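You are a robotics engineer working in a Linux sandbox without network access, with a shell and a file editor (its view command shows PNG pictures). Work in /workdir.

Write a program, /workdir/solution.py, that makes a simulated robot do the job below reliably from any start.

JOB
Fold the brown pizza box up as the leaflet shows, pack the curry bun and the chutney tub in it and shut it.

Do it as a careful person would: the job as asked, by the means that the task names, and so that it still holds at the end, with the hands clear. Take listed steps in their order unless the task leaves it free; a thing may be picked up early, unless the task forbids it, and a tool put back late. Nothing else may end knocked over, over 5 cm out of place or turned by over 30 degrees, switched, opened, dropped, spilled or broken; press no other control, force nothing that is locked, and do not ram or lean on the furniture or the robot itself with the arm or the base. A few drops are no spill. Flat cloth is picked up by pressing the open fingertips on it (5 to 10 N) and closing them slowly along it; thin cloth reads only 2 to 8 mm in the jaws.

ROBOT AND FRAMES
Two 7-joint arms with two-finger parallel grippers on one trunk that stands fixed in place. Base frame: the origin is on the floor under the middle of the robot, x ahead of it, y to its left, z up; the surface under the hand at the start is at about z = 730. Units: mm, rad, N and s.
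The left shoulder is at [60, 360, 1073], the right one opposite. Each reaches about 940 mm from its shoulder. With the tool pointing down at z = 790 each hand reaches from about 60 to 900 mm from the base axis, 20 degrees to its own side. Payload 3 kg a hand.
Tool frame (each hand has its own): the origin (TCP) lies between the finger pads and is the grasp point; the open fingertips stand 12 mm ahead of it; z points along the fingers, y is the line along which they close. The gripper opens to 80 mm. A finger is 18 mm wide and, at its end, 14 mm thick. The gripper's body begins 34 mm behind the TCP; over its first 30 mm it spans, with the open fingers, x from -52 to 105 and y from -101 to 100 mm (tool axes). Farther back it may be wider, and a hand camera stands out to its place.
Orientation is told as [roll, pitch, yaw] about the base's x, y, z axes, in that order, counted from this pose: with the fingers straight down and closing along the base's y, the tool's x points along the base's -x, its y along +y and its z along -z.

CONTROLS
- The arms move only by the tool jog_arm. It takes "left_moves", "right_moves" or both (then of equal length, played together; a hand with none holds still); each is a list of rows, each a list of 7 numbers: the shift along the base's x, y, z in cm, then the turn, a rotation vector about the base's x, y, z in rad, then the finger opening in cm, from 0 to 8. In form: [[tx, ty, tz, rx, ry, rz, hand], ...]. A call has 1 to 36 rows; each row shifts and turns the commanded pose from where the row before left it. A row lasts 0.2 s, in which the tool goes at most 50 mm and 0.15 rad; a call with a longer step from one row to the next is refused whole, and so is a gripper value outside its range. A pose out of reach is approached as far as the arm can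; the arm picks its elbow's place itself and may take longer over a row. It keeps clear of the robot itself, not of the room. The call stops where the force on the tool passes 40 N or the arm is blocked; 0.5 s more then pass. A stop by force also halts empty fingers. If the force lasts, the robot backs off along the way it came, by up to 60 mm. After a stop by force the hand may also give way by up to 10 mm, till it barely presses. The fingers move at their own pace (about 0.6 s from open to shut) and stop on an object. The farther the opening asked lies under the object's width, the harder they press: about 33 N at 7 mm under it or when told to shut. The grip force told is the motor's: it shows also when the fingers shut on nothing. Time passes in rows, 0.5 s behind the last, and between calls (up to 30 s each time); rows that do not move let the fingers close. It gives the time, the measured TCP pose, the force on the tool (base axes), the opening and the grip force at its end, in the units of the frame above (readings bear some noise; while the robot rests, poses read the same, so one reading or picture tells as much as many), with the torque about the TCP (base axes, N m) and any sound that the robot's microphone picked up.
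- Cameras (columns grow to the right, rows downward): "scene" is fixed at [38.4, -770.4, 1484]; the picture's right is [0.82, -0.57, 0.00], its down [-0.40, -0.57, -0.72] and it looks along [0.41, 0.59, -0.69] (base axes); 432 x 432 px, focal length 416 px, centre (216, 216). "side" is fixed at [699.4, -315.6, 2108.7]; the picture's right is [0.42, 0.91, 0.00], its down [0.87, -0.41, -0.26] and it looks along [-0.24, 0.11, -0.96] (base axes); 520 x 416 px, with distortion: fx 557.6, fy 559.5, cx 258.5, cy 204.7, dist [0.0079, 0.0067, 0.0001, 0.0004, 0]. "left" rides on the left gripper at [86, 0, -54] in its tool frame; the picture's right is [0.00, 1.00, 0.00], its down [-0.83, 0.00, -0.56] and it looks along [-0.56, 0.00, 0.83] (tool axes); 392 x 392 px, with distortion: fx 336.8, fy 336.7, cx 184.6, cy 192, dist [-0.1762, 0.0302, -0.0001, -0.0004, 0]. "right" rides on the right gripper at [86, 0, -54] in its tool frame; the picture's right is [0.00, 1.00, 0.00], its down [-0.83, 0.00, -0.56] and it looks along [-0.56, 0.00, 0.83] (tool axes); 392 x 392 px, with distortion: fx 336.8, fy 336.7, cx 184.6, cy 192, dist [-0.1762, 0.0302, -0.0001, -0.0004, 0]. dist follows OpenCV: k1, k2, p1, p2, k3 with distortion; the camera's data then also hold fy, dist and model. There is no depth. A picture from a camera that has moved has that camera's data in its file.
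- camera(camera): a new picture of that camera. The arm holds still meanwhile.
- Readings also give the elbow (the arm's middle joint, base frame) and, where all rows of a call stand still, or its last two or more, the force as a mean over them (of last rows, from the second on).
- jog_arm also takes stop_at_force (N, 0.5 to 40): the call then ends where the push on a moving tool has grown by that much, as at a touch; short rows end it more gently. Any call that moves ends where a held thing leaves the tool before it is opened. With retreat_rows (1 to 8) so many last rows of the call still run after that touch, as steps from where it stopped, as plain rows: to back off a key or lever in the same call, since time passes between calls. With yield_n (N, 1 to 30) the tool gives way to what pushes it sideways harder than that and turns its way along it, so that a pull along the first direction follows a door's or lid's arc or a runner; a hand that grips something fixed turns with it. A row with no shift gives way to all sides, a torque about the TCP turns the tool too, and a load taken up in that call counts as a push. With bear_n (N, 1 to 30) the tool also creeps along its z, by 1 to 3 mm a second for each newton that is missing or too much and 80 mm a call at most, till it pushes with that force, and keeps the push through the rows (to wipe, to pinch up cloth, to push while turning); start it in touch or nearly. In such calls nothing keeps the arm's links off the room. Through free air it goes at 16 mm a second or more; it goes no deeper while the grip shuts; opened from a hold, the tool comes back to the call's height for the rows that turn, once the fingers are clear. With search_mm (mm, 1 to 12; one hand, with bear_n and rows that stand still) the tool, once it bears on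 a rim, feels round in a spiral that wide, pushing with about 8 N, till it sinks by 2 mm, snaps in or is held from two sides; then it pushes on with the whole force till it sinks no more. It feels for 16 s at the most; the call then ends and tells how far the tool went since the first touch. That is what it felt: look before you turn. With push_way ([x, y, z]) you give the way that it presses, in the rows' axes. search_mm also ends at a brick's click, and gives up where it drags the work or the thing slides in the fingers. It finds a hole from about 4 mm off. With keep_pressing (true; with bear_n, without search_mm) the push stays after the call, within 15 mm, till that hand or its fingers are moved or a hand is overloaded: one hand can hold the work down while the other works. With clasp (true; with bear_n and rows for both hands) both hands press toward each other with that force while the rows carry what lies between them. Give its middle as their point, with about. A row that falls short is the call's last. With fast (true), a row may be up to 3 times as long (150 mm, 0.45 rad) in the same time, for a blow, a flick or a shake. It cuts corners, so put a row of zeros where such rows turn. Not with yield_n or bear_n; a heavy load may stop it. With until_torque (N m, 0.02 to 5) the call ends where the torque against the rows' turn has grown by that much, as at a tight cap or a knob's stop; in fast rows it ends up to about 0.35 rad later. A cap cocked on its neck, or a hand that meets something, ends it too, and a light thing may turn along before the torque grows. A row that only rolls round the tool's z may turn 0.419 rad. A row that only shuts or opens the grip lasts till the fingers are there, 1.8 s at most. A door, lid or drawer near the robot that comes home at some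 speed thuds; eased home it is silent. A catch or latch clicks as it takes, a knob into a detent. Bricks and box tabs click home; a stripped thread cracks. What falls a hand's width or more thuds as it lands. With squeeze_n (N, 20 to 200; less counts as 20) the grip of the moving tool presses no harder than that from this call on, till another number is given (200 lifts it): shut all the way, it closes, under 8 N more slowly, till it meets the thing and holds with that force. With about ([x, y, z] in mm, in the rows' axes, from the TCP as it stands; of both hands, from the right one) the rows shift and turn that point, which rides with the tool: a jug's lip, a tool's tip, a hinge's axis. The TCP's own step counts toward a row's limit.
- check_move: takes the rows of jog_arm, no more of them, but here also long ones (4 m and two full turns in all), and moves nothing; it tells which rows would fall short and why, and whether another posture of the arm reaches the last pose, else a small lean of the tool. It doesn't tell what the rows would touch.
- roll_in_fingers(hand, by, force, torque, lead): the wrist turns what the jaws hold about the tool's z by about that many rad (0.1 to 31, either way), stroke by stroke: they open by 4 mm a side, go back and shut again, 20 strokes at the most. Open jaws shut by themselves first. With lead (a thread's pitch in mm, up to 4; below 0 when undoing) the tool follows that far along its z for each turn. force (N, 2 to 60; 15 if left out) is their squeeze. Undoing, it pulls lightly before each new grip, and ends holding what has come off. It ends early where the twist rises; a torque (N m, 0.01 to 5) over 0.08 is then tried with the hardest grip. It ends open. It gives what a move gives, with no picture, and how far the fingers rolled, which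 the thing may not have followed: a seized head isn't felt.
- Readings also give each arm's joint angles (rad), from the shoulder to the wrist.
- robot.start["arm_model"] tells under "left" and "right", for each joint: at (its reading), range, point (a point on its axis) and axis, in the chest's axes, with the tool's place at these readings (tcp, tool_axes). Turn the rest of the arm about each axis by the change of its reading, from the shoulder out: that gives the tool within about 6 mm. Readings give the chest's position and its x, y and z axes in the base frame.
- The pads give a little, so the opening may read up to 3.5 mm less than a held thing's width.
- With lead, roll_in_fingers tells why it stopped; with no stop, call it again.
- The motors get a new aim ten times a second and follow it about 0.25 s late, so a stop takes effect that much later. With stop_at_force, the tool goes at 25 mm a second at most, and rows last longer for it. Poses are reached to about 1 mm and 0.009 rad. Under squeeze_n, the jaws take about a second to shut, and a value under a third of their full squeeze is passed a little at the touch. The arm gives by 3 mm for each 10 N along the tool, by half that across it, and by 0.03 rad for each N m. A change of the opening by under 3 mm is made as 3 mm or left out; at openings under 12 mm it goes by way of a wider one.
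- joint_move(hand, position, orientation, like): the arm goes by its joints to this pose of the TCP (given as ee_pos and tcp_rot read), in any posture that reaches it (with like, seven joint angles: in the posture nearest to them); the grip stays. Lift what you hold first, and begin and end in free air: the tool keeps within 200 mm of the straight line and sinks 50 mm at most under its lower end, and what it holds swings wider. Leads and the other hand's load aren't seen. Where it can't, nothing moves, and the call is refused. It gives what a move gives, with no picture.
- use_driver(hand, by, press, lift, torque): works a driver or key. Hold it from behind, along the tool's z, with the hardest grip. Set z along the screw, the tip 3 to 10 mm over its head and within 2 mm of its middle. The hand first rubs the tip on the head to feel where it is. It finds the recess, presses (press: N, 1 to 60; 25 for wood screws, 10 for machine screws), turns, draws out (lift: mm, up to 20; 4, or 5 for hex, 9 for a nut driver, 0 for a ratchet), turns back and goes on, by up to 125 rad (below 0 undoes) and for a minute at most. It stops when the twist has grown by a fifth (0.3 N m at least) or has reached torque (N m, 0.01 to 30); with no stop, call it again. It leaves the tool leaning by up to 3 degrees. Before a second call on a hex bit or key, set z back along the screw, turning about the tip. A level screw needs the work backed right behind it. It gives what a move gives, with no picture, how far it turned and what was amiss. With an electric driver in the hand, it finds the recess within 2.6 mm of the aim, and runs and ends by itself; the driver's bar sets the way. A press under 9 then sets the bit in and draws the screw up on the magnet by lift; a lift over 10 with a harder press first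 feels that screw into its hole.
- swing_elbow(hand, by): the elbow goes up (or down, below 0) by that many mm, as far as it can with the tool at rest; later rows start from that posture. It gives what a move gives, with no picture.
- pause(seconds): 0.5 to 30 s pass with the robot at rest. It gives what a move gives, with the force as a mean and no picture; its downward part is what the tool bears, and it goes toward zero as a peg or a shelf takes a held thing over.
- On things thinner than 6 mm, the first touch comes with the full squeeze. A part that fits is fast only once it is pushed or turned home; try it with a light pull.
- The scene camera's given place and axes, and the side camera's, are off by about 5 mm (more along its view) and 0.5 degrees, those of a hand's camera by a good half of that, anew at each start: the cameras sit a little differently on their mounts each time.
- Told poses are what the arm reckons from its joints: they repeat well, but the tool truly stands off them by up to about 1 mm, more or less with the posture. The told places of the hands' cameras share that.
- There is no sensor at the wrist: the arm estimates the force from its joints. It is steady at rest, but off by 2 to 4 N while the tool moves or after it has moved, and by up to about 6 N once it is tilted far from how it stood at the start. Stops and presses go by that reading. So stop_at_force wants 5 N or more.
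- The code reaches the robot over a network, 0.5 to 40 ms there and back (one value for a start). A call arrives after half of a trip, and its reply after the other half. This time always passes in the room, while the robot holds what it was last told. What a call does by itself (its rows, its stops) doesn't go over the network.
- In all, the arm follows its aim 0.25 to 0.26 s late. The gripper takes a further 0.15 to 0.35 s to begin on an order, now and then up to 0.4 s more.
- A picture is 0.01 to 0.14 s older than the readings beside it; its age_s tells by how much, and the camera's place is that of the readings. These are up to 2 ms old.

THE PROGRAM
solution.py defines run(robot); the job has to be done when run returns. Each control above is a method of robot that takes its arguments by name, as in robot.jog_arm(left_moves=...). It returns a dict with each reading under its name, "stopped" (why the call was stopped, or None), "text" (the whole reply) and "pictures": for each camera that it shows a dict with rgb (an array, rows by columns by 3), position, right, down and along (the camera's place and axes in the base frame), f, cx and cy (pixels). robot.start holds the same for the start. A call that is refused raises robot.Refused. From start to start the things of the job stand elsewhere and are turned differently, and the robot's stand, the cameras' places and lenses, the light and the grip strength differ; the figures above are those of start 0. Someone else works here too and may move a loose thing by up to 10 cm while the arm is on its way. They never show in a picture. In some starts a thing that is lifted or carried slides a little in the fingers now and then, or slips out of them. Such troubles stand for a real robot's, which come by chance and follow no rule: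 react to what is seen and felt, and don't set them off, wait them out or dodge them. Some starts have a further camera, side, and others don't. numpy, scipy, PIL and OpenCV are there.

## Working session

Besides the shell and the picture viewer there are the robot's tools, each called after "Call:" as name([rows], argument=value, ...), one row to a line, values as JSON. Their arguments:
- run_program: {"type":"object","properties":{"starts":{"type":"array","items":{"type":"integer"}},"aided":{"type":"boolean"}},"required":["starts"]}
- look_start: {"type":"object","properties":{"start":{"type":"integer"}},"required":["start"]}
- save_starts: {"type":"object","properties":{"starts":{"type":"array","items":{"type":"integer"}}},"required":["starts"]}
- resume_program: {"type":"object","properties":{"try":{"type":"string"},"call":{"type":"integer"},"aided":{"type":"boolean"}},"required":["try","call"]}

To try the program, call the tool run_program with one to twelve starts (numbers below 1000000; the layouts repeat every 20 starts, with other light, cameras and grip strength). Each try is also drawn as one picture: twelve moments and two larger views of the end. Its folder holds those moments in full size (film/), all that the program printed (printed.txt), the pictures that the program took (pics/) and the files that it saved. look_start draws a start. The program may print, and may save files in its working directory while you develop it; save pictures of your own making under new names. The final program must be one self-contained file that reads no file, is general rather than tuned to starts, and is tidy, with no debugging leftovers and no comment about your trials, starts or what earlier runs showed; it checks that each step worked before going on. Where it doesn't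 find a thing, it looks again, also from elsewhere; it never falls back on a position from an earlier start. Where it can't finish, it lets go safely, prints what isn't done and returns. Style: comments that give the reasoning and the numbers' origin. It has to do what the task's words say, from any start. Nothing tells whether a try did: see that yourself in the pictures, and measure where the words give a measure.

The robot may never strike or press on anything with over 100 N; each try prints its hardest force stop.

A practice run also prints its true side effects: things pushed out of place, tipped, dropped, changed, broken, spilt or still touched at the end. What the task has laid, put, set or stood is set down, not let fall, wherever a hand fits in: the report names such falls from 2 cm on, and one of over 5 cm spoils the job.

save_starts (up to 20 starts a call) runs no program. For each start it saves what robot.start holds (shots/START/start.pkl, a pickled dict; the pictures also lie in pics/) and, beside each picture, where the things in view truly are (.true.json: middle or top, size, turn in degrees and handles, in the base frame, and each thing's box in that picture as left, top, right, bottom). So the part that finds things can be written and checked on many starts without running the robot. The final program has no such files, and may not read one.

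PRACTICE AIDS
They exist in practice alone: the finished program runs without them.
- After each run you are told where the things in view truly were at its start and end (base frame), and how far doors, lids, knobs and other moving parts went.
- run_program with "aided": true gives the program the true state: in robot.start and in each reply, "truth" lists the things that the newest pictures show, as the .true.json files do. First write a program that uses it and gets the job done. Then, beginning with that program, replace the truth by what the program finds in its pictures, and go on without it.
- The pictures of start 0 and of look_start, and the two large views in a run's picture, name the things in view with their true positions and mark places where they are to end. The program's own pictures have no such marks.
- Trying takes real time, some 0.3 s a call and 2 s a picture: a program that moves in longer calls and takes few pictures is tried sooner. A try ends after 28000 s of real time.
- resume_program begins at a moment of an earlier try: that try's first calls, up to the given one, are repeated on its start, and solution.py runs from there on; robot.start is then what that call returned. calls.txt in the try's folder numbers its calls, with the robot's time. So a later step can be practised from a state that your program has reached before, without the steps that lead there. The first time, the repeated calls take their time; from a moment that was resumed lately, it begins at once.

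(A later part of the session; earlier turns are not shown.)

```bash
cd /workdir; cat src/d_hands.py
```

```text
# ---------------------------------------------------------------------------------------- moving

class Hands:
    """Moves the hands. Places are those of the fingertips' middle, in the frame last set."""

    # Joint angles with the elbows swung out (about 35 and 55 degrees), which keeps the wrists apart.
    POSTURE = {LEFT: [-0.28, 0.68, 1.15, 2.13, -0.83, 0.89, -0.2],
               RIGHT: [1.68, -0.96, -1.52, 2.63, -1.2, 1.07, -0.47]}
    SHOULDER = {LEFT: vec(60, 360), RIGHT: vec(60, -360)}
    ROWS_A_CALL = 36
    ROW_TURN = 0.13        # rad, under the 0.15 allowed

    def __init__(self, robot):
        self.robot = robot
        self.reading = robot.start
        self.aim = {hand: self.pose(hand) for hand in (LEFT, RIGHT)}
        self.grip = {LEFT: OPEN, RIGHT: OPEN}
        self.clicks = 0
        self.set_frame(0, 0, 0)

    def set_frame(self, x, y, yaw):
        self.origin, self.axes = vec(x, y, TABLE_Z), turn_z(yaw)

    def pose(self, hand):
        """Measured TCP and tool axes in the base frame."""
        turn = Rotation.from_euler('xyz', self.reading[hand + '_tcp_rot']).as_matrix()
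        return vec(*self.reading[hand + '_ee_pos']), turn @ DOWN

    def _tip_of(self, tcp, tool):
        return self.axes.T @ (tcp + TIP_AHEAD * tool[:, 2] - self.origin)

    def tip(self, hand):
        return self._tip_of(*self.pose(hand))

    def aimed_tip(self, hand):
        return self._tip_of(*self.aim[hand])

    def aimed_tool(self, hand):
        return self.axes.T @ self.aim[hand][1]

    def force(self, hand):
        return self.axes.T @ vec(*self.reading[hand + '_contact_force'])

    def opening(self, hand):
        return self.reading[hand + '_opening']

    def grip_force(self, hand):
        return self.reading[hand + '_grip_force']

    def reachable(self, hand, tip):
        """The nearest place at that height which the arm reaches with the fingers down. The higher the
        hand, the sooner the elbow is fully bent."""
        away = (self.origin + self.axes @ vec(*tip))[:2] - self.SHOULDER[hand]
        distance = np.linalg.norm(away)
        change = np.clip(distance, np.interp(tip[2], (10, 75, 170), (245, 305, 320)), 795) - distance
        return vec(*tip) + self.axes.T @ vec(*unit(away), 0) * change

    def _placed(self, tip, tool):
        tool = self.axes @ tool
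        return self.origin + self.axes @ vec(*tip) - TIP_AHEAD * tool[:, 2], tool

    def _rows(self, hand, stops, tool, grip, step, least=1):
        """Rows through the stops: each a place, or a pair of a place and tool axes. grip may be one for each."""
        tool = self.aimed_tool(hand) if tool is None else tool
        grip = self.grip[hand] if grip is None else grip
        rows, (tcp, axes) = [], self.aim[hand]
        for stop, opening in zip(stops, np.broadcast_to(grip, len(stops))):
            to_tcp, to_axes = self._placed(*stop) if len(stop) == 2 else self._placed(stop, tool)
            shift, turn = to_tcp - tcp, Rotation.from_matrix(to_axes @ axes.T).as_rotvec()
            count = max(least, math.ceil(np.linalg.norm(shift) / step), math.ceil(np.linalg.norm(turn) / self.ROW_TURN))
            rows += [[float(n) for n in (*shift / count / 10, *turn / count, opening / 10)]] * count
            tcp, axes = to_tcp, to_axes
        return rows

    def _play(self, rows, **options):
        length = max(map(len, rows.values()))
        rows = {hand: own + [[0.0] * 6 + own[-1][6:]] * (length - len(own)) for hand, own in rows.items()}
        for first in range(0, length, self.ROWS_A_CALL):
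            part = {hand: own[first:first + self.ROWS_A_CALL] for hand, own in rows.items()}
            self.reading = self.robot.jog_arm(**{hand + '_moves': own for hand, own in part.items()}, **options)
            self.clicks += self.reading['text'].count('click')
            for hand, own in part.items():
                tcp, axes = self.aim[hand]
                for row in own:
                    tcp, axes = tcp + 10 * vec(*row[:3]), Rotation.from_rotvec(row[3:6]).as_matrix() @ axes
                self.aim[hand], self.grip[hand] = (tcp, axes), 10 * own[-1][6]
            short = [f'{key}: {text}' for key, text in self.reading.items() if 'out of reach' in key]
            if self.reading['stopped'] or short:
                self.aim = {hand: self.pose(hand) for hand in self.aim}
                raise Failed(short[0] if short else self.reading['stopped'])

    def go(self, hand, *stops, tool=None, grip=None, step=40, **options):
        """Through the stops, at most step mm a row."""
        self._play({hand: self._rows(hand, stops, tool, grip, step)}, **options)

    def fly(self, hand, *stops, **options):
        """A move that ends in free air. The arm settles about 1 mm off its aim; taking the measured
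        pose as the aim makes the next move correct that."""
        self.go(hand, *stops, **options)
        self.aim[hand] = self.pose(hand)

    def fly_both(self, left, right, grip=None):
        """Each hand to one stop, in step with the other, so that they keep their distance on the way."""
        stops = {LEFT: [left], RIGHT: [right]}
        count = max(len(self._rows(hand, stops[hand], None, grip, 40)) for hand in stops)
        self._play({hand: self._rows(hand, stops[hand], None, grip, 40, count) for hand in stops})
        self.aim = {hand: self.pose(hand) for hand in self.aim}

    def shift(self, hand, *by, **options):
        self.go(hand, self.aimed_tip(hand) + by, **options)

    def jaws(self, hand, grip, rows=3, **options):
        """A light touch that ends while the jaws move stops the call as a lost load; they go on regardless."""
        try:
            self.go(hand, *[self.aimed_tip(hand)] * rows, grip=grip, **options)
        except Failed as trouble:
            if LOST not in str(trouble):
                raise

    def press(self, hand, force):
        """From a light touch, bears down till the hand pushes with that force. Gives the force reached."""
        for _ in range(4):
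            missing = force - self.force(hand)[2]
            if missing > 2:
                self.shift(hand, 0, 0, -missing / 3.3, step=2)      # the arm gives 3 mm or more for 10 N
        return self.force(hand)[2]

    def touch_down(self, hand):
        """Lowers the hand slowly till it meets something; gives the fingertips' height there."""
        try:
            self.shift(hand, 0, 0, -4 - self.tip(hand)[2], step=2.5, stop_at_force=6)
        except Failed:
            pass
        return self.tip(hand)[2]

    def wait(self, seconds):
        self.reading = self.robot.pause(seconds=seconds)

    def take_posture(self, hand, tip, tool):
        tcp, axes = self._placed(tip, tool)
        angles = Rotation.from_matrix(axes @ DOWN.T).as_euler('xyz')
        self.reading = self.robot.joint_move(hand=hand, position=tcp.tolist(), orientation=angles.tolist(),
                                             like=self.POSTURE[hand])
        self.aim[hand] = self.pose(hand)
        if self.reading['stopped']:
            raise Failed(self.reading['stopped'])
```

```bash
cd /workdir; sed -n 1,330p src/e_job.py
```

```text
class Edge:
    """The free edge of a panel, and the hand that works on it with its jaws closing across the crease."""

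    def __init__(self, panel, hand, crease, outward, depth):
        self.panel, self.hand, self.depth = panel, hand, depth
        self.crease, self.outward = vec(*crease, 0), vec(*outward, 0)
        self.upright = ACROSS[hand] if outward[0] else DOWN

    def at(self, out, up):
        """The place so far out from the crease and up from the table."""
        return self.crease + out * self.outward + vec(0, 0, up)

    def rolled(self, degrees):
        """Tool axes with the outer finger raised."""
        return cv2.Rodrigues(np.cross(self.outward, (0, 0, 1)) * math.radians(degrees))[0] @ self.upright

    def hook(self, out, up):
        """The open hand with the inner corner of its outer finger there, rolled to keep the other off the card."""
        return self.at(out - 39.5, up + 2.3), self.rolled(-2.5)

    def paddle(self, out, up):
        """The shut hand, turned by a quarter, with the corner of its fingers' sides there."""
        return self.at(out + FINGER_WIDE / 2, up), ACROSS[self.hand]

    def arc(self, angle, into, under):
        """Out and up for a finger against the panel at that angle, under mm below its edge and pressed into it."""
        c, s = cos_sin(angle)
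        if angle > 90:
            out, up = (self.depth - under) * c, (self.depth - under) * s
        else:
            out, up = (self.depth - into) * c, (self.depth - 0.3 * into) * s - under
        return out + CARD / 2 * s, up + CARD / 2 * (1 - c)

    def span(self, angle, opening, down):
        """The hand with its outer finger on the edge at that angle and the inner one on the card, aimed down mm lower."""
        out, up = self.depth * vec(*cos_sin(angle))
        roll = math.degrees(math.asin((up - CARD) / (opening + FINGER_THICK)))
        c, s = cos_sin(roll)
        return self.at(out - c * opening / 2, up - s * opening / 2 - down), self.rolled(roll + min(angle / 4, 2))


def on_lid(back_wall, lid, along, u=0.0, inside=0.0):
    """A place on the lid's outer face, along mm from its crease, with back wall and lid at these angles."""
    turn, shift = Box({'back wall': back_wall, 'lid': lid}).frames()['lid']
    return turn @ vec(u, LID_V - along, inside) + shift - vec(0, 0, TABLE_Z)


def check(condition, trouble):
    if not condition:
        raise Failed(trouble)


# --------------------------------------------------------------------------------------- the job

class Job:
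    TRIES = 3
    HOME = {LEFT: (470, 60, 200), RIGHT: (470, -480, 200)}      # free air with room for a joint move
    BEST_SPOT = vec(450, -135)      # both hands reach all of the blank here
    VIEW_HEIGHT = 170               # from here a camera takes in the blank's whole width

    def __init__(self, robot):
        self.robot = robot
        self.hands = Hands(robot)
        self.cameras = {LEFT: Camera(), RIGHT: Camera()}
        self.box = Box()
        self.clutter = self.table_edge = None
        self.last_seen = {}     # of bun and tub
        self.held = None        # hand and v at which the box is pressed down

    def steps(self):
        return [('find the blank', self.survey),
                ('fold the near side up', lambda: self.fold_side(NEAR)),
                ('move the blank to free room', lambda: self.move_box(215)),
                ('fold the far side up', lambda: self.fold_side(FAR)),
                ('fold the back ears in', lambda: self.fold_ears(BACK, 150)),
                ('fold the front ears in', lambda: self.fold_ears(FRONT, 105)),
                ('fold the front wall up', self.fold_front_wall),
                ('lock the inner wall', self.lock_inner_wall),
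                ('move the tray within reach', self.move_tray),
                ('set the back ears', lambda: self.fold_ears(BACK, 165, dwell=8)),
                ('fold the near wing', lambda: self.fold_wing(NEAR)),
                ('fold the far wing', lambda: self.fold_wing(FAR)),
                ('fold the flap', self.fold_flap),
                ('raise back wall and lid', self.raise_lid),
                ('pack the curry bun', lambda: self.pack(BUN)),
                ('pack the chutney tub', lambda: self.pack(TUB)),
                ('shut the box', self.shut)]

    def work(self):
        steps = self.steps()
        for done, (name, step) in enumerate(steps):
            if not self.attempt(name, step):
                print('Not done:', '; '.join(name for name, _ in steps[done:]))
                return
        print('The box is folded, packed and shut.')

    def attempt(self, name, step):
        for tried in range(self.TRIES):
            try:
                if tried:
                    self.find_again()
                step()
                return True
            except (Failed, self.robot.Refused) as trouble:
                print(f'Could not {name}: {trouble}')
                self.let_go()
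        return False

    def let_go(self):
        """Opens jaws that hold something and lifts both hands off the work."""
        self.held = None
        for hand in (LEFT, RIGHT):
            try:
                if self.hands.opening(hand) > 1.5:
                    self.hands.jaws(hand, OPEN)
                u, v, w = self.hands.tip(hand)
                self.hands.fly(hand, self.hands.reachable(hand, (u, v, max(w, 110))), step=20)
            except (Failed, self.robot.Refused) as trouble:
                print(f'The {hand} hand could not draw back: {trouble}')

    # ---- looking

    def picture(self, hand):
        data = self.robot.camera(camera=hand)['pictures'][hand]
        return Picture(self.cameras[hand], data, [
            (*self.hands.pose(each), hand_blocks(self.hands.opening(each), each == hand)) for each in (LEFT, RIGHT)])

    def believe(self, box):
        self.box = box
        self.hands.set_frame(*box.place)

    def fit(self, box, pictures, changed=None):
        """changed gives panels with the range of angles they may stand at; other folded ones may have crept."""
        changed = changed or {}
        box = sweep(box, pictures, [[{name: angle} for angle in range(low, high + 1, 4)]
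                                    for name, (low, high) in changed.items()])
        loose = {name: 10 if name in changed else 3 for name in PANELS if name in changed or box[name]}
        box, share = fit_box(box, pictures, {'x': 6, 'y': 6, 'yaw': 2, **loose})
        check(share > 0.35, 'the box is not seen where it was')
        self.believe(box)

    def look(self, hands, changed=None):
        self.fit(self.box, [self.picture(hand) for hand in hands], changed)

    def view(self, hand, v, height=VIEW_HEIGHT, u=0):
        return self.hands.reachable(hand, (u, v, height)), ACROSS[hand]

    def look_from(self, hand, v, changed=None, u=0):
        """From over the middle, a side or wing at 50 degrees has the outline of a flat one; from over its crease
        it has not."""
        self.hands.fly(hand, self.view(hand, v, u=u), grip=OPEN)
        self.look([hand], changed)

    def go_home(self):
        self.hands.set_frame(0, 0, 0)
        for hand in (RIGHT, LEFT):
            x, y, height = self.hands.tip(hand)
            if height < 200:
                self.hands.fly(hand, self.hands.reachable(hand, (x, y, 230)))
            self.hands.take_posture(hand, self.HOME[hand], ACROSS[hand])
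        self.hands.set_frame(*self.box.place)

    def survey(self):
        """Finds the blank, the things and free room from high up, and learns the cameras' true places from
        the blank's outline seen from several sides."""
        hands, pictures = self.hands, []
        hands.set_frame(0, 0, 0)
        tool = turn_y(24) @ DOWN        # the cameras then look nearly straight down
        for left_y, right_y in ((300, -90), (60, -370)):
            hands.fly_both(((430, left_y, 320), tool), ((430, right_y, 320), tool), grip=OPEN)
            pictures += [self.picture(LEFT), self.picture(RIGHT)]
        box, share = fit_box(TopView(pictures).find_box(Box()), pictures, {'x': 20, 'y': 20, 'yaw': 5})
        check(share > 0.2, 'no blank is in view')
        for thing in (BUN, TUB):
            self.last_seen[thing] = next((place for place in map(thing.find, pictures) if place is not None), None)

        self.believe(box)
        self.go_home()
        views = []
        for left_v, right_v, height in ((110, -130, self.VIEW_HEIGHT), (150, -240, 100)):
            hands.fly_both(self.view(LEFT, left_v, height), self.view(RIGHT, right_v, height))
            views += [self.picture(LEFT), self.picture(RIGHT)]
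        box, share = fit_box(box, pictures + views, {'x': 20, 'y': 20, 'yaw': 5}, list(self.cameras.values()))
        check(share > 0.45, 'the blank is not seen alike from all sides')
        self.believe(box)
        top = TopView(pictures)
        self.clutter, self.table_edge = top.clutter(box), top.table_edge()

    def free_spot(self, front_room):
        """The place for the box, squared up to the robot, that leaves the hands room all round it."""
        def cost(spot):
            low, high = spot + (-150, -375), spot + (170, front_room)
            intrusion = np.minimum(self.clutter - low, high - self.clutter).min(axis=1)
            return 20 * intrusion.max(initial=0) + np.linalg.norm(spot - self.BEST_SPOT)

        return min((vec(x, y) for x in np.arange(max(self.table_edge + 105, 380), 540, 5) for y in range(-270, -110, 5)),
                   key=cost)

    def find_again(self):
        """After a mishap: looks from both ends for the box as it was last folded."""
        if self.clutter is None:
            return
        self.go_home()
        self.hands.fly_both(self.view(LEFT, 150, 240), self.view(RIGHT, -230, 240), grip=OPEN)
        pictures, box = [self.picture(LEFT), self.picture(RIGHT)], self.box
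        for reach in (120, 40, 15):
            choices = [[{name: box[name] + scale * by} for by in np.linspace(-reach, reach, 17)]
                       for name, scale in (('x', 1), ('y', 1), ('yaw', 0.3))]
            box = sweep(box, pictures, choices + [self.lid_choice()])
        self.fit(box, pictures)

    def lid_choice(self):
        """How back wall and lid may stand: once the flap is folded, anyhow."""
        if not self.box['flap']:
            return [{}]
        return [{'back wall': wall, 'lid': lid} for wall in range(0, 91, 6) for lid in range(0, wall + 7, 6)]

    # ---- holding and moving the box

    def release(self):
        if self.held:
            hand, v = self.held
            self.held = None
            self.hands.fly(hand, (0, v, 70))

    def stand_by(self, hand, v, other_v):
        """Brings one hand over the place where it will hold, the other over its work, and looks at the box."""
        other = LEFT if hand == RIGHT else RIGHT
        self.release()
        stops = {hand: self.view(hand, v, 90), other: self.view(other, other_v)}
        self.hands.fly_both(stops[LEFT], stops[RIGHT], grip=OPEN)
        self.look([other, hand])

    def hold(self, hand, v, other_v, force=24):
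        """Presses the card onto the table with the open fingers, while the other hand waits at other_v."""
        if self.held != (hand, v):
            self.stand_by(hand, v, other_v)
            self.hands.fly(hand, (0, v, 12), tool=ACROSS[hand], step=30)
            self.hands.go(hand, (0, v, 4), (0, v, 1), step=2)
            self.held = hand, v
            check(self.hands.press(hand, force) > force / 2, 'the holding hand meets nothing')

    def pinch_side(self, hand, sign, v, tool):
        """Takes a side between the jaws, which sets it upright."""
        hands = self.hands
        hands.fly(hand, *[hands.reachable(hand, (sign * 92, v, w)) for w in (75, 48)], (sign * 92, v, 14),
                  tool=tool, grip=OPEN, step=25)
        hands.go(hand, (sign * 92, v, 9), (sign * BASE_U, v, 9), step=3)
        hands.jaws(hand, 0, rows=5, squeeze_n=35)
        check(1 < hands.opening(hand) < 8, 'the side is not between the jaws')

    def unpinch(self, hand):
        self.hands.jaws(hand, OPEN)
        u, v, _ = self.hands.aimed_tip(hand)
        self.hands.fly(hand, *[self.hands.reachable(hand, (u, v, w)) for w in (48, 75)])

    def move_box(self, front_room):
        """Slides the box to a free spot by its near side."""
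        hands, goal = self.hands, vec(*self.free_spot(front_room), 0)
        for _ in range(self.TRIES):
            if (np.abs(self.box.place - goal) < (12, 15, 3)).all():
                return
            self.release()
            hands.set_frame(0, 0, 0)
            hands.fly(RIGHT, (470, -530, 170), tool=ACROSS[RIGHT])
            hands.set_frame(*self.box.place)
            self.look_from(LEFT, 60)
            self.pinch_side(LEFT, NEAR, 0, ACROSS[LEFT])
            start = self.box.place
            hands.set_frame(0, 0, 0)
            hands.go(LEFT, *[(turn_z(yaw) @ vec(-BASE_U, 0, 9) + (x, y, 0), turn_z(yaw) @ ACROSS[LEFT])
                             for x, y, yaw in np.linspace(start, goal, 13)[1:]], step=15)
            self.believe(self.box.but(zip(Box.PLACE, goal)))
            self.unpinch(LEFT)
            hands.fly_both(self.view(LEFT, 110), self.view(RIGHT, -130))
            self.look([LEFT, RIGHT])
        raise Failed('the box does not follow the hand')

    def move_tray(self):
        """With the front folded up, the tray can come nearer to the left hand, which has to reach the lid."""
        if np.linalg.norm(self.box.place[:2] + (0, -187) - Hands.SHOULDER[LEFT]) > 792 or abs(self.box['yaw']) > 5:
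            self.move_box(115)

    # ---- folding

    def set_beside(self, edge, push):
        """Stands the outer finger on the table beside a flat panel and slides it push mm against the cut edge.
        Gives how much higher than reckoned the table is there."""
        hands, hand, depth = self.hands, edge.hand, edge.depth
        hands.fly(hand, edge.hook(depth + 7, 70), edge.hook(depth + 7, 8), grip=OPEN, step=30)
        hands.go(hand, *[edge.hook(depth + 6, up) for up in (2.5, *np.arange(1.6, -2.1, -0.9))], step=3)
        level = np.clip(hands.tip(hand)[2] - edge.hook(0, 0)[0][2], -1, 1)
        hands.go(hand, edge.hook(depth + 6, level + 0.7), edge.hook(depth - push, level + 0.7), step=2.5)
        return level

    def pinch_up(self, edge):
        """The inner finger presses on the card while the jaws keep closing: its friction presses the outer one
        against the edge, and as the hand rolls, that takes the edge up to 30 degrees. Tells whether it held on."""
        hands, hand = self.hands, edge.hand
        self.set_beside(edge, 1)
        hands.go(hand, edge.span(0, OPEN, 2), step=2)
        hands.press(hand, 19)
        down = edge.span(0, OPEN, 0)[0][2] - hands.aimed_tip(hand)[2]
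        angles = (0, 0, 0, *np.linspace(0, 30, 8)[1:])
        grips = 75 - 3.1 * np.arange(len(angles))       # the jaws ignore steps under 3 mm, and lag by about 7
        hands.go(hand, *[edge.span(angle, min(grip + 7, OPEN), down + angle / 24) for angle, grip in zip(angles, grips)],
                 grip=grips, squeeze_n=200)
        held = hands.grip_force(hand) > 1.5
        tip, tool = edge.span(20, grips[-1] + 4, down)
        hands.go(hand, (tip, tool), (tip + (0, 0, down), tool), (tip + (0, 0, down + 2) + 7 * edge.outward, tool), step=2.5)
        hands.go(hand, edge.hook(edge.depth + 20, 70), step=20)
        return held

    def drag_up(self, edge):
        """For an edge too far from its crease for the jaws: with the card held down, the finger is pressed against
        it by the arm and takes it up by friction."""
        hands, hand = self.hands, edge.hand
        level = self.set_beside(edge, 3.5)
        hands.go(hand, edge.hook(edge.depth - 3.5, level - 1.5), edge.hook(edge.depth - 8, level - 1.5),
                 edge.hook(edge.depth - 8, 10), step=2.5)
        hands.go(hand, *[edge.hook(*edge.arc(angle, 8, 0)) for angle in range(12, 43, 6)], step=6)
        held = hands.force(hand) @ edge.outward > 3
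        hands.go(hand, edge.hook(edge.depth + 6, 45), edge.hook(edge.depth + 6, 80), step=20)
        return held

    def pry(self, edge, lift, view_v):
        """Gets a flat panel off the table. A crease keeps about 0.56 of what it is bent past 10 degrees, so even
        a lift that slips leaves the edge a little up for the next one."""
```

```bash
cd /workdir; sed -n 331,800p src/e_job.py
```

```text
        if self.box[edge.panel] > 15:
            return
        for _ in range(6):
            held = lift(edge)
            self.look_from(edge.hand, view_v, {edge.panel: (0, 24)})
            if self.box[edge.panel] > (4 if held else 12):
                return
        raise Failed('its edge does not come off the table')

    def bend(self, edge, finger, top, under, dwell=0, press=()):
        """Slides the finger under a pried panel and carries it over to the angle top. The longer the crease is
        kept there, the less it springs back."""
        hands, hand, depth = self.hands, edge.hand, edge.depth
        rest = max(self.box[edge.panel], 0)
        out = depth * cos_sin(rest)[0]
        hands.fly(hand, finger(out + 8, depth + 30), finger(out + 8, 8), grip=OPEN * (finger == edge.hook), step=30)
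        way = [edge.arc(angle, 5, under) for angle in (*range(20, top, 10), top) if angle > rest]
        hands.go(hand, *[finger(*place) for place in ((out + 5, 2), (out - 3, 2), *way, *press)], step=6)
        if dwell:
            hands.wait(dwell)
        back = [edge.arc(angle, 5, under) for angle in range(top - 10, 60, -15)]
        clear = (0.8 * depth + 5, 0.75 * depth), (0.8 * depth + 5, depth + 40)
        hands.go(hand, *[finger(*place) for place in (*back, *clear)], step=20)

    def fold_side(self, sign):
        edge = Edge(('side', sign), LEFT, (sign * BASE_U, 58), (sign, 0), SIDE_DEEP)
        self.stand_by(RIGHT, -70, 130)
        self.pry(edge, self.pinch_up, 130)
        self.hold(RIGHT, -58, 130)
        self.bend(edge, edge.hook, 128, 10, dwell=20)
        self.look_from(LEFT, 130, {edge.panel: (0, 90)}, u=80 * sign)
        check(self.box[edge.panel] > 50, 'it does not stay up')

    def fold_ears(self, end, top, dwell=0):
        """The outer finger of the half open hand sweeps each ear round its crease, 36 mm out from it."""
        hands, hand, grip = self.hands, LEFT if end == FRONT else RIGHT, 50
        if end == FRONT:
            self.hold(RIGHT, -62, 130)
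        else:
            self.hold(LEFT, 55 if self.box['front wall'] else 112, -130, force=18)
        height = 25
        hands.fly(hand, hands.reachable(hand, (0, end * 170, 75)), (0, end * 170, height), tool=ACROSS[hand], grip=grip)
        for sign in (FAR, NEAR):
            slope = 1 / math.tan(math.radians(self.box['side', sign] + 5))
            roll = turn_y(-7 * sign)    # takes the wrist away from the leaflet, or from the right shoulder

            def against(angle, gap=0.0):
                c, s = cos_sin(angle)
                clear = FINGER_THICK / 2 * abs(c) + FINGER_WIDE / 2 * abs(s) + CARD / 2 + gap
                u, v = BASE_U + 30 * slope - 36 * s + clear * c, SIDE_V + 36 * c + clear * s
                return vec(sign * u, end * v, height + 22 * slope * s) - roll[:, 0] * sign * (grip + FINGER_THICK) / 2

            def beyond(tip):
                return tip[0], end * 170, tip[2]

            first = max(self.box['ear', sign, end] - 25, 0)
            hands.go(hand, beyond(against(first, 14)), against(first, 14), tool=roll @ ACROSS[hand], step=30)
            hands.go(hand, *map(against, np.linspace(first, top, 11)), step=15)
            if dwell:
                hands.wait(dwell)
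            hands.go(hand, *map(against, range(top - 15, 44, -15)), against(45, 10), beyond(against(45, 10)), step=20)
        hands.go(hand, hands.reachable(hand, (0, end * 170, 75)))
        ears = [('ear', sign, end) for sign in (FAR, NEAR)]
        self.believe(self.box.but(dict.fromkeys(ears, 0.63 * (top - 30) + 1.5 * dwell)))
        self.look_from(hand, 130 * end, dict.fromkeys(ears, (0, 110)))
        check(min(self.box[ear] for ear in ears) > 35, 'an ear still stands out')

    def fold_front_wall(self):
        """Front wall, wall top and inner wall go up as one, pushed with the side of the shut fingers."""
        edge = Edge('front wall', LEFT, (0, BASE_V), (0, 1), FRONT_EDGE_V - BASE_V)
        self.hold(RIGHT, -62, 130)
        self.pry(edge, self.drag_up, 170)
        self.bend(edge, edge.paddle, 110, 15)
        self.look_from(LEFT, 170, {'front wall': (0, 90)})
        check(self.box['front wall'] > 30, 'it does not stay up')

    def lock_inner_wall(self):
        """The rear finger pushes the inner wall over the ears and down, the jaws press it against the front
        wall till its tabs are in their slots. Meanwhile the right hand sets one side after the other
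        upright, so that its ear gets between the two walls."""
        hands, leaning = self.hands, turn_x(15) @ ACROSS[RIGHT]     # away from the left hand
        self.release()
        self.pinch_side(RIGHT, FAR, -65, leaning)
        hands.shift(RIGHT, 0, 0, -7, step=2)
        hands.fly(LEFT, (0, 215, 110), (0, 215, 45), tool=DOWN, grip=30)
        roof = ((169, 50), (149, 62), (129, 72), (114, 76), (103, 71), (95, 64), (90, 57), (87, 52))
        hands.go(LEFT, *[(0, v, w) for v, w in roof], step=6)
        hands.shift(RIGHT, 0, 0, 7, step=3)
        self.unpinch(RIGHT)
        self.pinch_side(RIGHT, NEAR, -65, leaning)
        hands.go(LEFT, (0, 83, 45), (0, 81, 38), (0, 80, 30), (0, 80, 10), step=3)
        self.unpinch(RIGHT)
        hands.go(LEFT, (0, 80, 5.5), step=2)
        self.seat_tabs()
        self.believe(self.box.but({'front wall': 90, 'wall top': 82, 'inner wall': 98, ('side', FAR): 88,
                                   ('side', NEAR): 88, ('ear', FAR, FRONT): 90, ('ear', NEAR, FRONT): 90}))
        hands.fly_both(self.view(LEFT, 130), self.view(RIGHT, -130), grip=OPEN)
        walls = dict.fromkeys(('front wall', ('side', FAR), ('side', NEAR)), (45, 95))
        self.look([LEFT, RIGHT], walls)
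        check(min(self.box[name] for name in walls) > 80, 'the walls spring open')

    def seat_tabs(self):
        """With the jaws round the two walls: squeezes them together, which brings the tabs over their slots,
        and draws the inner one down till they catch. A push on the wall's top then clicks them home."""
        hands, clicks = self.hands, self.hands.clicks
        for _ in range(self.TRIES + 1):
            hands.go(LEFT, *[(0, 85, 5.5)] * 8, grip=0, squeeze_n=200, step=2)
            check(hands.opening(LEFT) < 13, 'the two walls do not come together')      # three layers are 9 mm
            hands.jaws(LEFT, 0, squeeze_n=20)       # so that the layers can slide on each other
            hands.press(LEFT, 21)
            hands.go(LEFT, (0, 85, 5), step=3)
            hands.jaws(LEFT, 20, rows=5)
            if not self.holds():        # a wall that springs back pushes the jaws open
                break
        else:
            raise Failed('the tabs do not catch')
        hands.shift(LEFT, 0, 0, 60, step=20)
        for u in (0, -45, 45):
            hands.fly(LEFT, (u, 88, 56), grip=0)
            hands.go(LEFT, (u, 88, WALL_TOP - 1), step=2)
            firm = hands.press(LEFT, 22) > 15 and abs(hands.tip(LEFT)[2] - WALL_TOP) < 3
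            hands.go(LEFT, (u, 88, 65), step=10)
            check(firm, 'the wall has sprung open')
            if hands.clicks >= clicks + 2:
                return

    def fold_wing(self, sign):
        """A wing has to stand square by itself to pass inside the side: it is pressed down flat for a while."""
        hand, v, view_v, holder, held_v = (LEFT, -187, -120, RIGHT, -298) if sign == NEAR else (RIGHT, -278, -330, LEFT, -165)
        edge = Edge(('wing', sign), hand, (sign * WING_U, v), (sign, 0), WING_DEEP)
        self.stand_by(holder, held_v + 15 * sign, view_v)
        self.pry(edge, self.pinch_up, view_v)
        self.hold(holder, held_v, view_v)
        self.bend(edge, edge.hook, 160, 9, dwell=20, press=[(-25, up) for up in (9, 7, 5)])
        self.look_from(hand, view_v, {edge.panel: (0, 110)}, u=75 * sign)
        check(self.box[edge.panel] > 82, 'it springs back too far')

    def fold_flap(self):
        """The flap has to stay about 15 degrees short of square: its spring is what holds the lid shut."""
        edge = Edge('flap', RIGHT, (0, FLAP_V), (0, -1), FLAP_DEEP)
        self.stand_by(LEFT, -100, -350)
        self.pry(edge, self.pinch_up, -350)
        self.hold(LEFT, -185, -350)
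        self.bend(edge, edge.paddle, 145, 8)
        self.release()
        self.hands.fly_both(self.view(LEFT, 55), (self.view(RIGHT, -260, u=-40)[0], DOWN), grip=OPEN)     # along the crease
        self.look([LEFT, RIGHT], {'flap': (0, 110)})
        check(self.box['flap'] > 55, 'it springs back too far')

    def raise_lid(self):
        """The lid is lifted by its far wing till it stays off the table, then pushed upright from behind."""
        hands = self.hands
        self.hold(LEFT, 55, -250, force=16)
        if self.box['back wall'] < 12:
            def by_wing(angle):
                return on_lid(angle, 0, 127, WING_U, 13.5), turn_x(15 - 0.8 * angle) @ ACROSS[RIGHT]

            tip, tool = by_wing(0)
            hands.fly(RIGHT, tip + (0, -13, 50), tool=tool, grip=30)
            hands.go(RIGHT, tip, step=15)
            hands.jaws(RIGHT, 0, rows=5, squeeze_n=20)
            check(1 < hands.opening(RIGHT) < 8, 'the wing is not between the jaws')
            hands.go(RIGHT, *map(by_wing, (*range(5, 71, 6), *range(64, 21, -7))), step=25)
            hands.jaws(RIGHT, 30)
            hands.shift(RIGHT, *hands.aimed_tool(RIGHT)[:, 2] * -50)
            self.look_from(RIGHT, -300, {'back wall': (0, 45)})
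            check(self.box['back wall'] > 12, 'the lid falls back onto the table')

        tool = turn_x(30) @ ACROSS[RIGHT]

        def behind(angle):
            return on_lid(min(angle, 90), max(angle - 90, 0), 160) - turn_x(30) @ vec(0, FINGER_WIDE / 2, 0)

        first = self.box['back wall'] - 4
        hands.fly(RIGHT, behind(first) + (0, -50, 90), behind(first) + (0, -45, 0), tool=tool, grip=0)
        hands.go(RIGHT, *map(behind, np.linspace(first, 103, 13)), step=20)
        hands.wait(30)
        hands.go(RIGHT, *map(behind, np.linspace(95, 35, 8)), behind(35) + (0, -40, 0), behind(35) + (0, -40, 60), step=25)
        self.release()
        hands.fly_both(self.view(LEFT, 130), self.view(RIGHT, -320, 200), grip=OPEN)
        self.look([LEFT, RIGHT], {'back wall': (0, 80)})
        check(self.box['back wall'] > 30, 'the back wall does not stay up')

    # ---- packing

    def search(self, thing):
        """Looks where the thing was last seen, then round there, then all over the left hand's part of the table."""
        hands, last = self.hands, self.last_seen[thing]
        views = [(x, y, 260) for y in (120, 320, -100) for x in (400, 600)]
        if last is not None:
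            views = [(*last[:2], 150), (*last[:2], 260)] + views
        hands.set_frame(0, 0, 0)
        for x, y, height in views:
            # Its camera stands 86 mm aside and looks 34 degrees inward: this brings the place between the fingers.
            hands.fly(LEFT, hands.reachable(LEFT, (x, y - 20 + 0.25 * height, height)), tool=ACROSS[LEFT], grip=OPEN)
            place = thing.find(self.picture(LEFT))
            if place is not None:
                return place
        raise Failed('it is nowhere to be seen')

    def hover(self, thing, place):
        """Comes close over the thing, jaws across it, till a last look finds it still there."""
        hands = self.hands
        for _ in range(4):
            yaw = (place[3] + 135) % 180 - 135 if thing is BUN else 0      # least turn to how it goes into the box
            hands.set_frame(*place[:2], yaw)
            hands.fly(LEFT, (20, 0, 85), tool=DOWN, grip=72)
            seen = thing.find(self.picture(LEFT))
            if seen is not None and np.linalg.norm(seen[:2] - place[:2]) < 15:
                hands.set_frame(*seen[:2], yaw + ((seen[3] - yaw + 90) % 180 - 90 if thing is BUN else 0))
                self.last_seen[thing] = seen
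                return seen
            place = self.search(thing) if seen is None else seen
        raise Failed('it does not lie still')

    def in_tray(self, thing, place):
        """Whether the thing stands on the base, clear of where wings and flap come down."""
        u, v, _ = turn_z(-self.box['yaw']) @ (place[:3] - vec(self.box['x'], self.box['y'], 0))
        extent = np.linalg.norm(turn_z(place[3] - self.box['yaw']) * thing.half_axes, axis=1)
        return abs(u) + extent[0] < 76 and -84 < v - extent[1] and v + extent[1] < 72 and place[2] < 12

    def take(self, thing):
        """Takes the thing that lies under the hand, and gives the height of the fingertips over its foot."""
        hands = self.hands
        hands.fly(LEFT, (0, 0, 50), tool=DOWN)
        foot = hands.touch_down(LEFT)       # on the board, the table or the card
        check(foot < BOARD + 6, 'a finger meets it from above')
        hands.go(LEFT, (0, 0, foot + 4.5), step=3)
        hands.jaws(LEFT, 56, squeeze_n=20)
        for width in (thing.grip, thing.grip - 3.2):
            hands.jaws(LEFT, width)
            for _ in range(4):      # jaws that take a soft thing for a rigid one press on for a moment, then come back
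                hands.wait(1)
                if hands.opening(LEFT) > width - 1:
                    break
            if self.holds(least=0.9):
                return hands.tip(LEFT)[2] - foot
        raise Failed('the jaws close on nothing')

    def holds(self, least=0.6):
        """Empty jaws read under 0.3 N. The reading is noisy, so a low one is taken again."""
        for _ in range(3):
            if self.hands.grip_force(LEFT) > least:
                return True
            self.hands.wait(0.5)
        return False

    def carry(self, tip, **options):
        """So light a grip may be told as lost when it is not. After any other stop the thing is set down."""
        for _ in range(self.TRIES):
            try:
                self.hands.fly(LEFT, tip, **options)
                check(self.holds(), 'it has slipped out of the jaws')
                return
            except Failed as trouble:
                check(self.holds(), 'it has slipped out of the jaws')
                if LOST not in str(trouble):
                    break
        self.hands.touch_down(LEFT)
        raise Failed('the hand does not get there with it')

    def pack(self, thing):
        """The bun goes lengthwise into the near half, the tub beside it: both stay clear of wings and flap."""
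        hands = self.hands
        u, tool = (-24, ACROSS[LEFT]) if thing is BUN else (40, DOWN)
        place = self.search(thing)
        if self.in_tray(thing, place):
            return
        self.hover(thing, place)
        over_foot = self.take(thing)
        height = WALL_TOP + 6 + over_foot
        self.carry((0, 0, height), step=10)
        hands.set_frame(*self.box.place)
        self.carry((u, -5, height), tool=tool, step=20)
        self.carry((u, -5, CARD + over_foot + 5), step=10)
        self.carry((u, -5, CARD + over_foot), step=2)
        hands.jaws(LEFT, 62, rows=4)
        hands.go(LEFT, (u, -5, 90), step=20)
        hands.fly(LEFT, self.view(LEFT, 30, 150), grip=OPEN)
        picture = self.picture(LEFT)
        self.fit(self.box, [picture, self.picture(RIGHT)])
        place = self.last_seen[thing] = thing.find(picture)
        check(place is not None and self.in_tray(thing, place), 'it does not lie inside the tray')

    # ---- shutting

    def shut(self):
        """The front finger of the open right hand brings the lid over. The left fingertips first keep the tray
        from sliding, then bend the flap in behind the front wall."""
        hands = self.hands
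        back_wall, first = self.box['back wall'], self.box['back wall'] + self.box['lid'] - 7

        def pushing(angle):
            """angle counts back wall and lid together. The finger backs toward the crease to make room."""
            wall = min(back_wall + angle - first - 7, 90)
            along, lean = np.interp(angle, (110, 145, 160), (160, 87, 76)), np.interp(angle, (130, 160), (30, 20))
            corner = OPEN / 2 + FINGER_THICK * (180 - angle > lean)
            return on_lid(wall, angle - wall, along) - turn_x(lean) @ vec(0, corner, 0), turn_x(lean) @ DOWN

        hands.fly(LEFT, ((0, 170, 130), DOWN), ((0, 170, 130), ACROSS[RIGHT]), ((0, 125, 70), turn_x(-60) @ ACROSS[RIGHT]),
                  grip=0)
        hands.go(LEFT, (0, 96, 45), step=8)
        tip, tool = pushing(first)
        hands.fly(RIGHT, tip + (0, -50, 70), tip + (0, -25, 0), tool=tool, grip=OPEN)
        hands.go(RIGHT, *map(pushing, np.linspace(first, 150, 20)), step=15)
        hands.go(RIGHT, *map(pushing, (160, 166)), step=3, stop_at_force=12)        # a wing that lands on a side stops it
        hands.go(LEFT, (0, 112, 45), (0, 112, 56.5), (0, 95, 56.5), step=8)
        hands.go(LEFT, (0, 83, 56.5), step=2)
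        hands.go(RIGHT, pushing(172), step=1)
        hands.go(LEFT, (0, 125, 58), step=5)
        hands.go(RIGHT, pushing(180), step=1, stop_at_force=20)
        hands.shift(RIGHT, 0, -4, 15, step=5)
        hands.fly(RIGHT, (0, -110, 130), step=20)
        hands.fly(LEFT, ((0, 170, 130), ACROSS[RIGHT]), ((0, 170, 150), DOWN))
        self.believe(self.box.but({'back wall': 89, 'lid': 91, 'flap': 88}))
        hands.fly_both(self.view(LEFT, 200, 110), self.view(RIGHT, -200, 110), grip=OPEN)
        pictures = [self.picture(LEFT), self.picture(RIGHT)]
        self.fit(sweep(self.box, pictures, [self.lid_choice()]), pictures, {'lid': (0, 96)})
        check(self.box['lid'] > 86, 'the lid does not stay down')


def run(robot):
    Job(robot).work()
```

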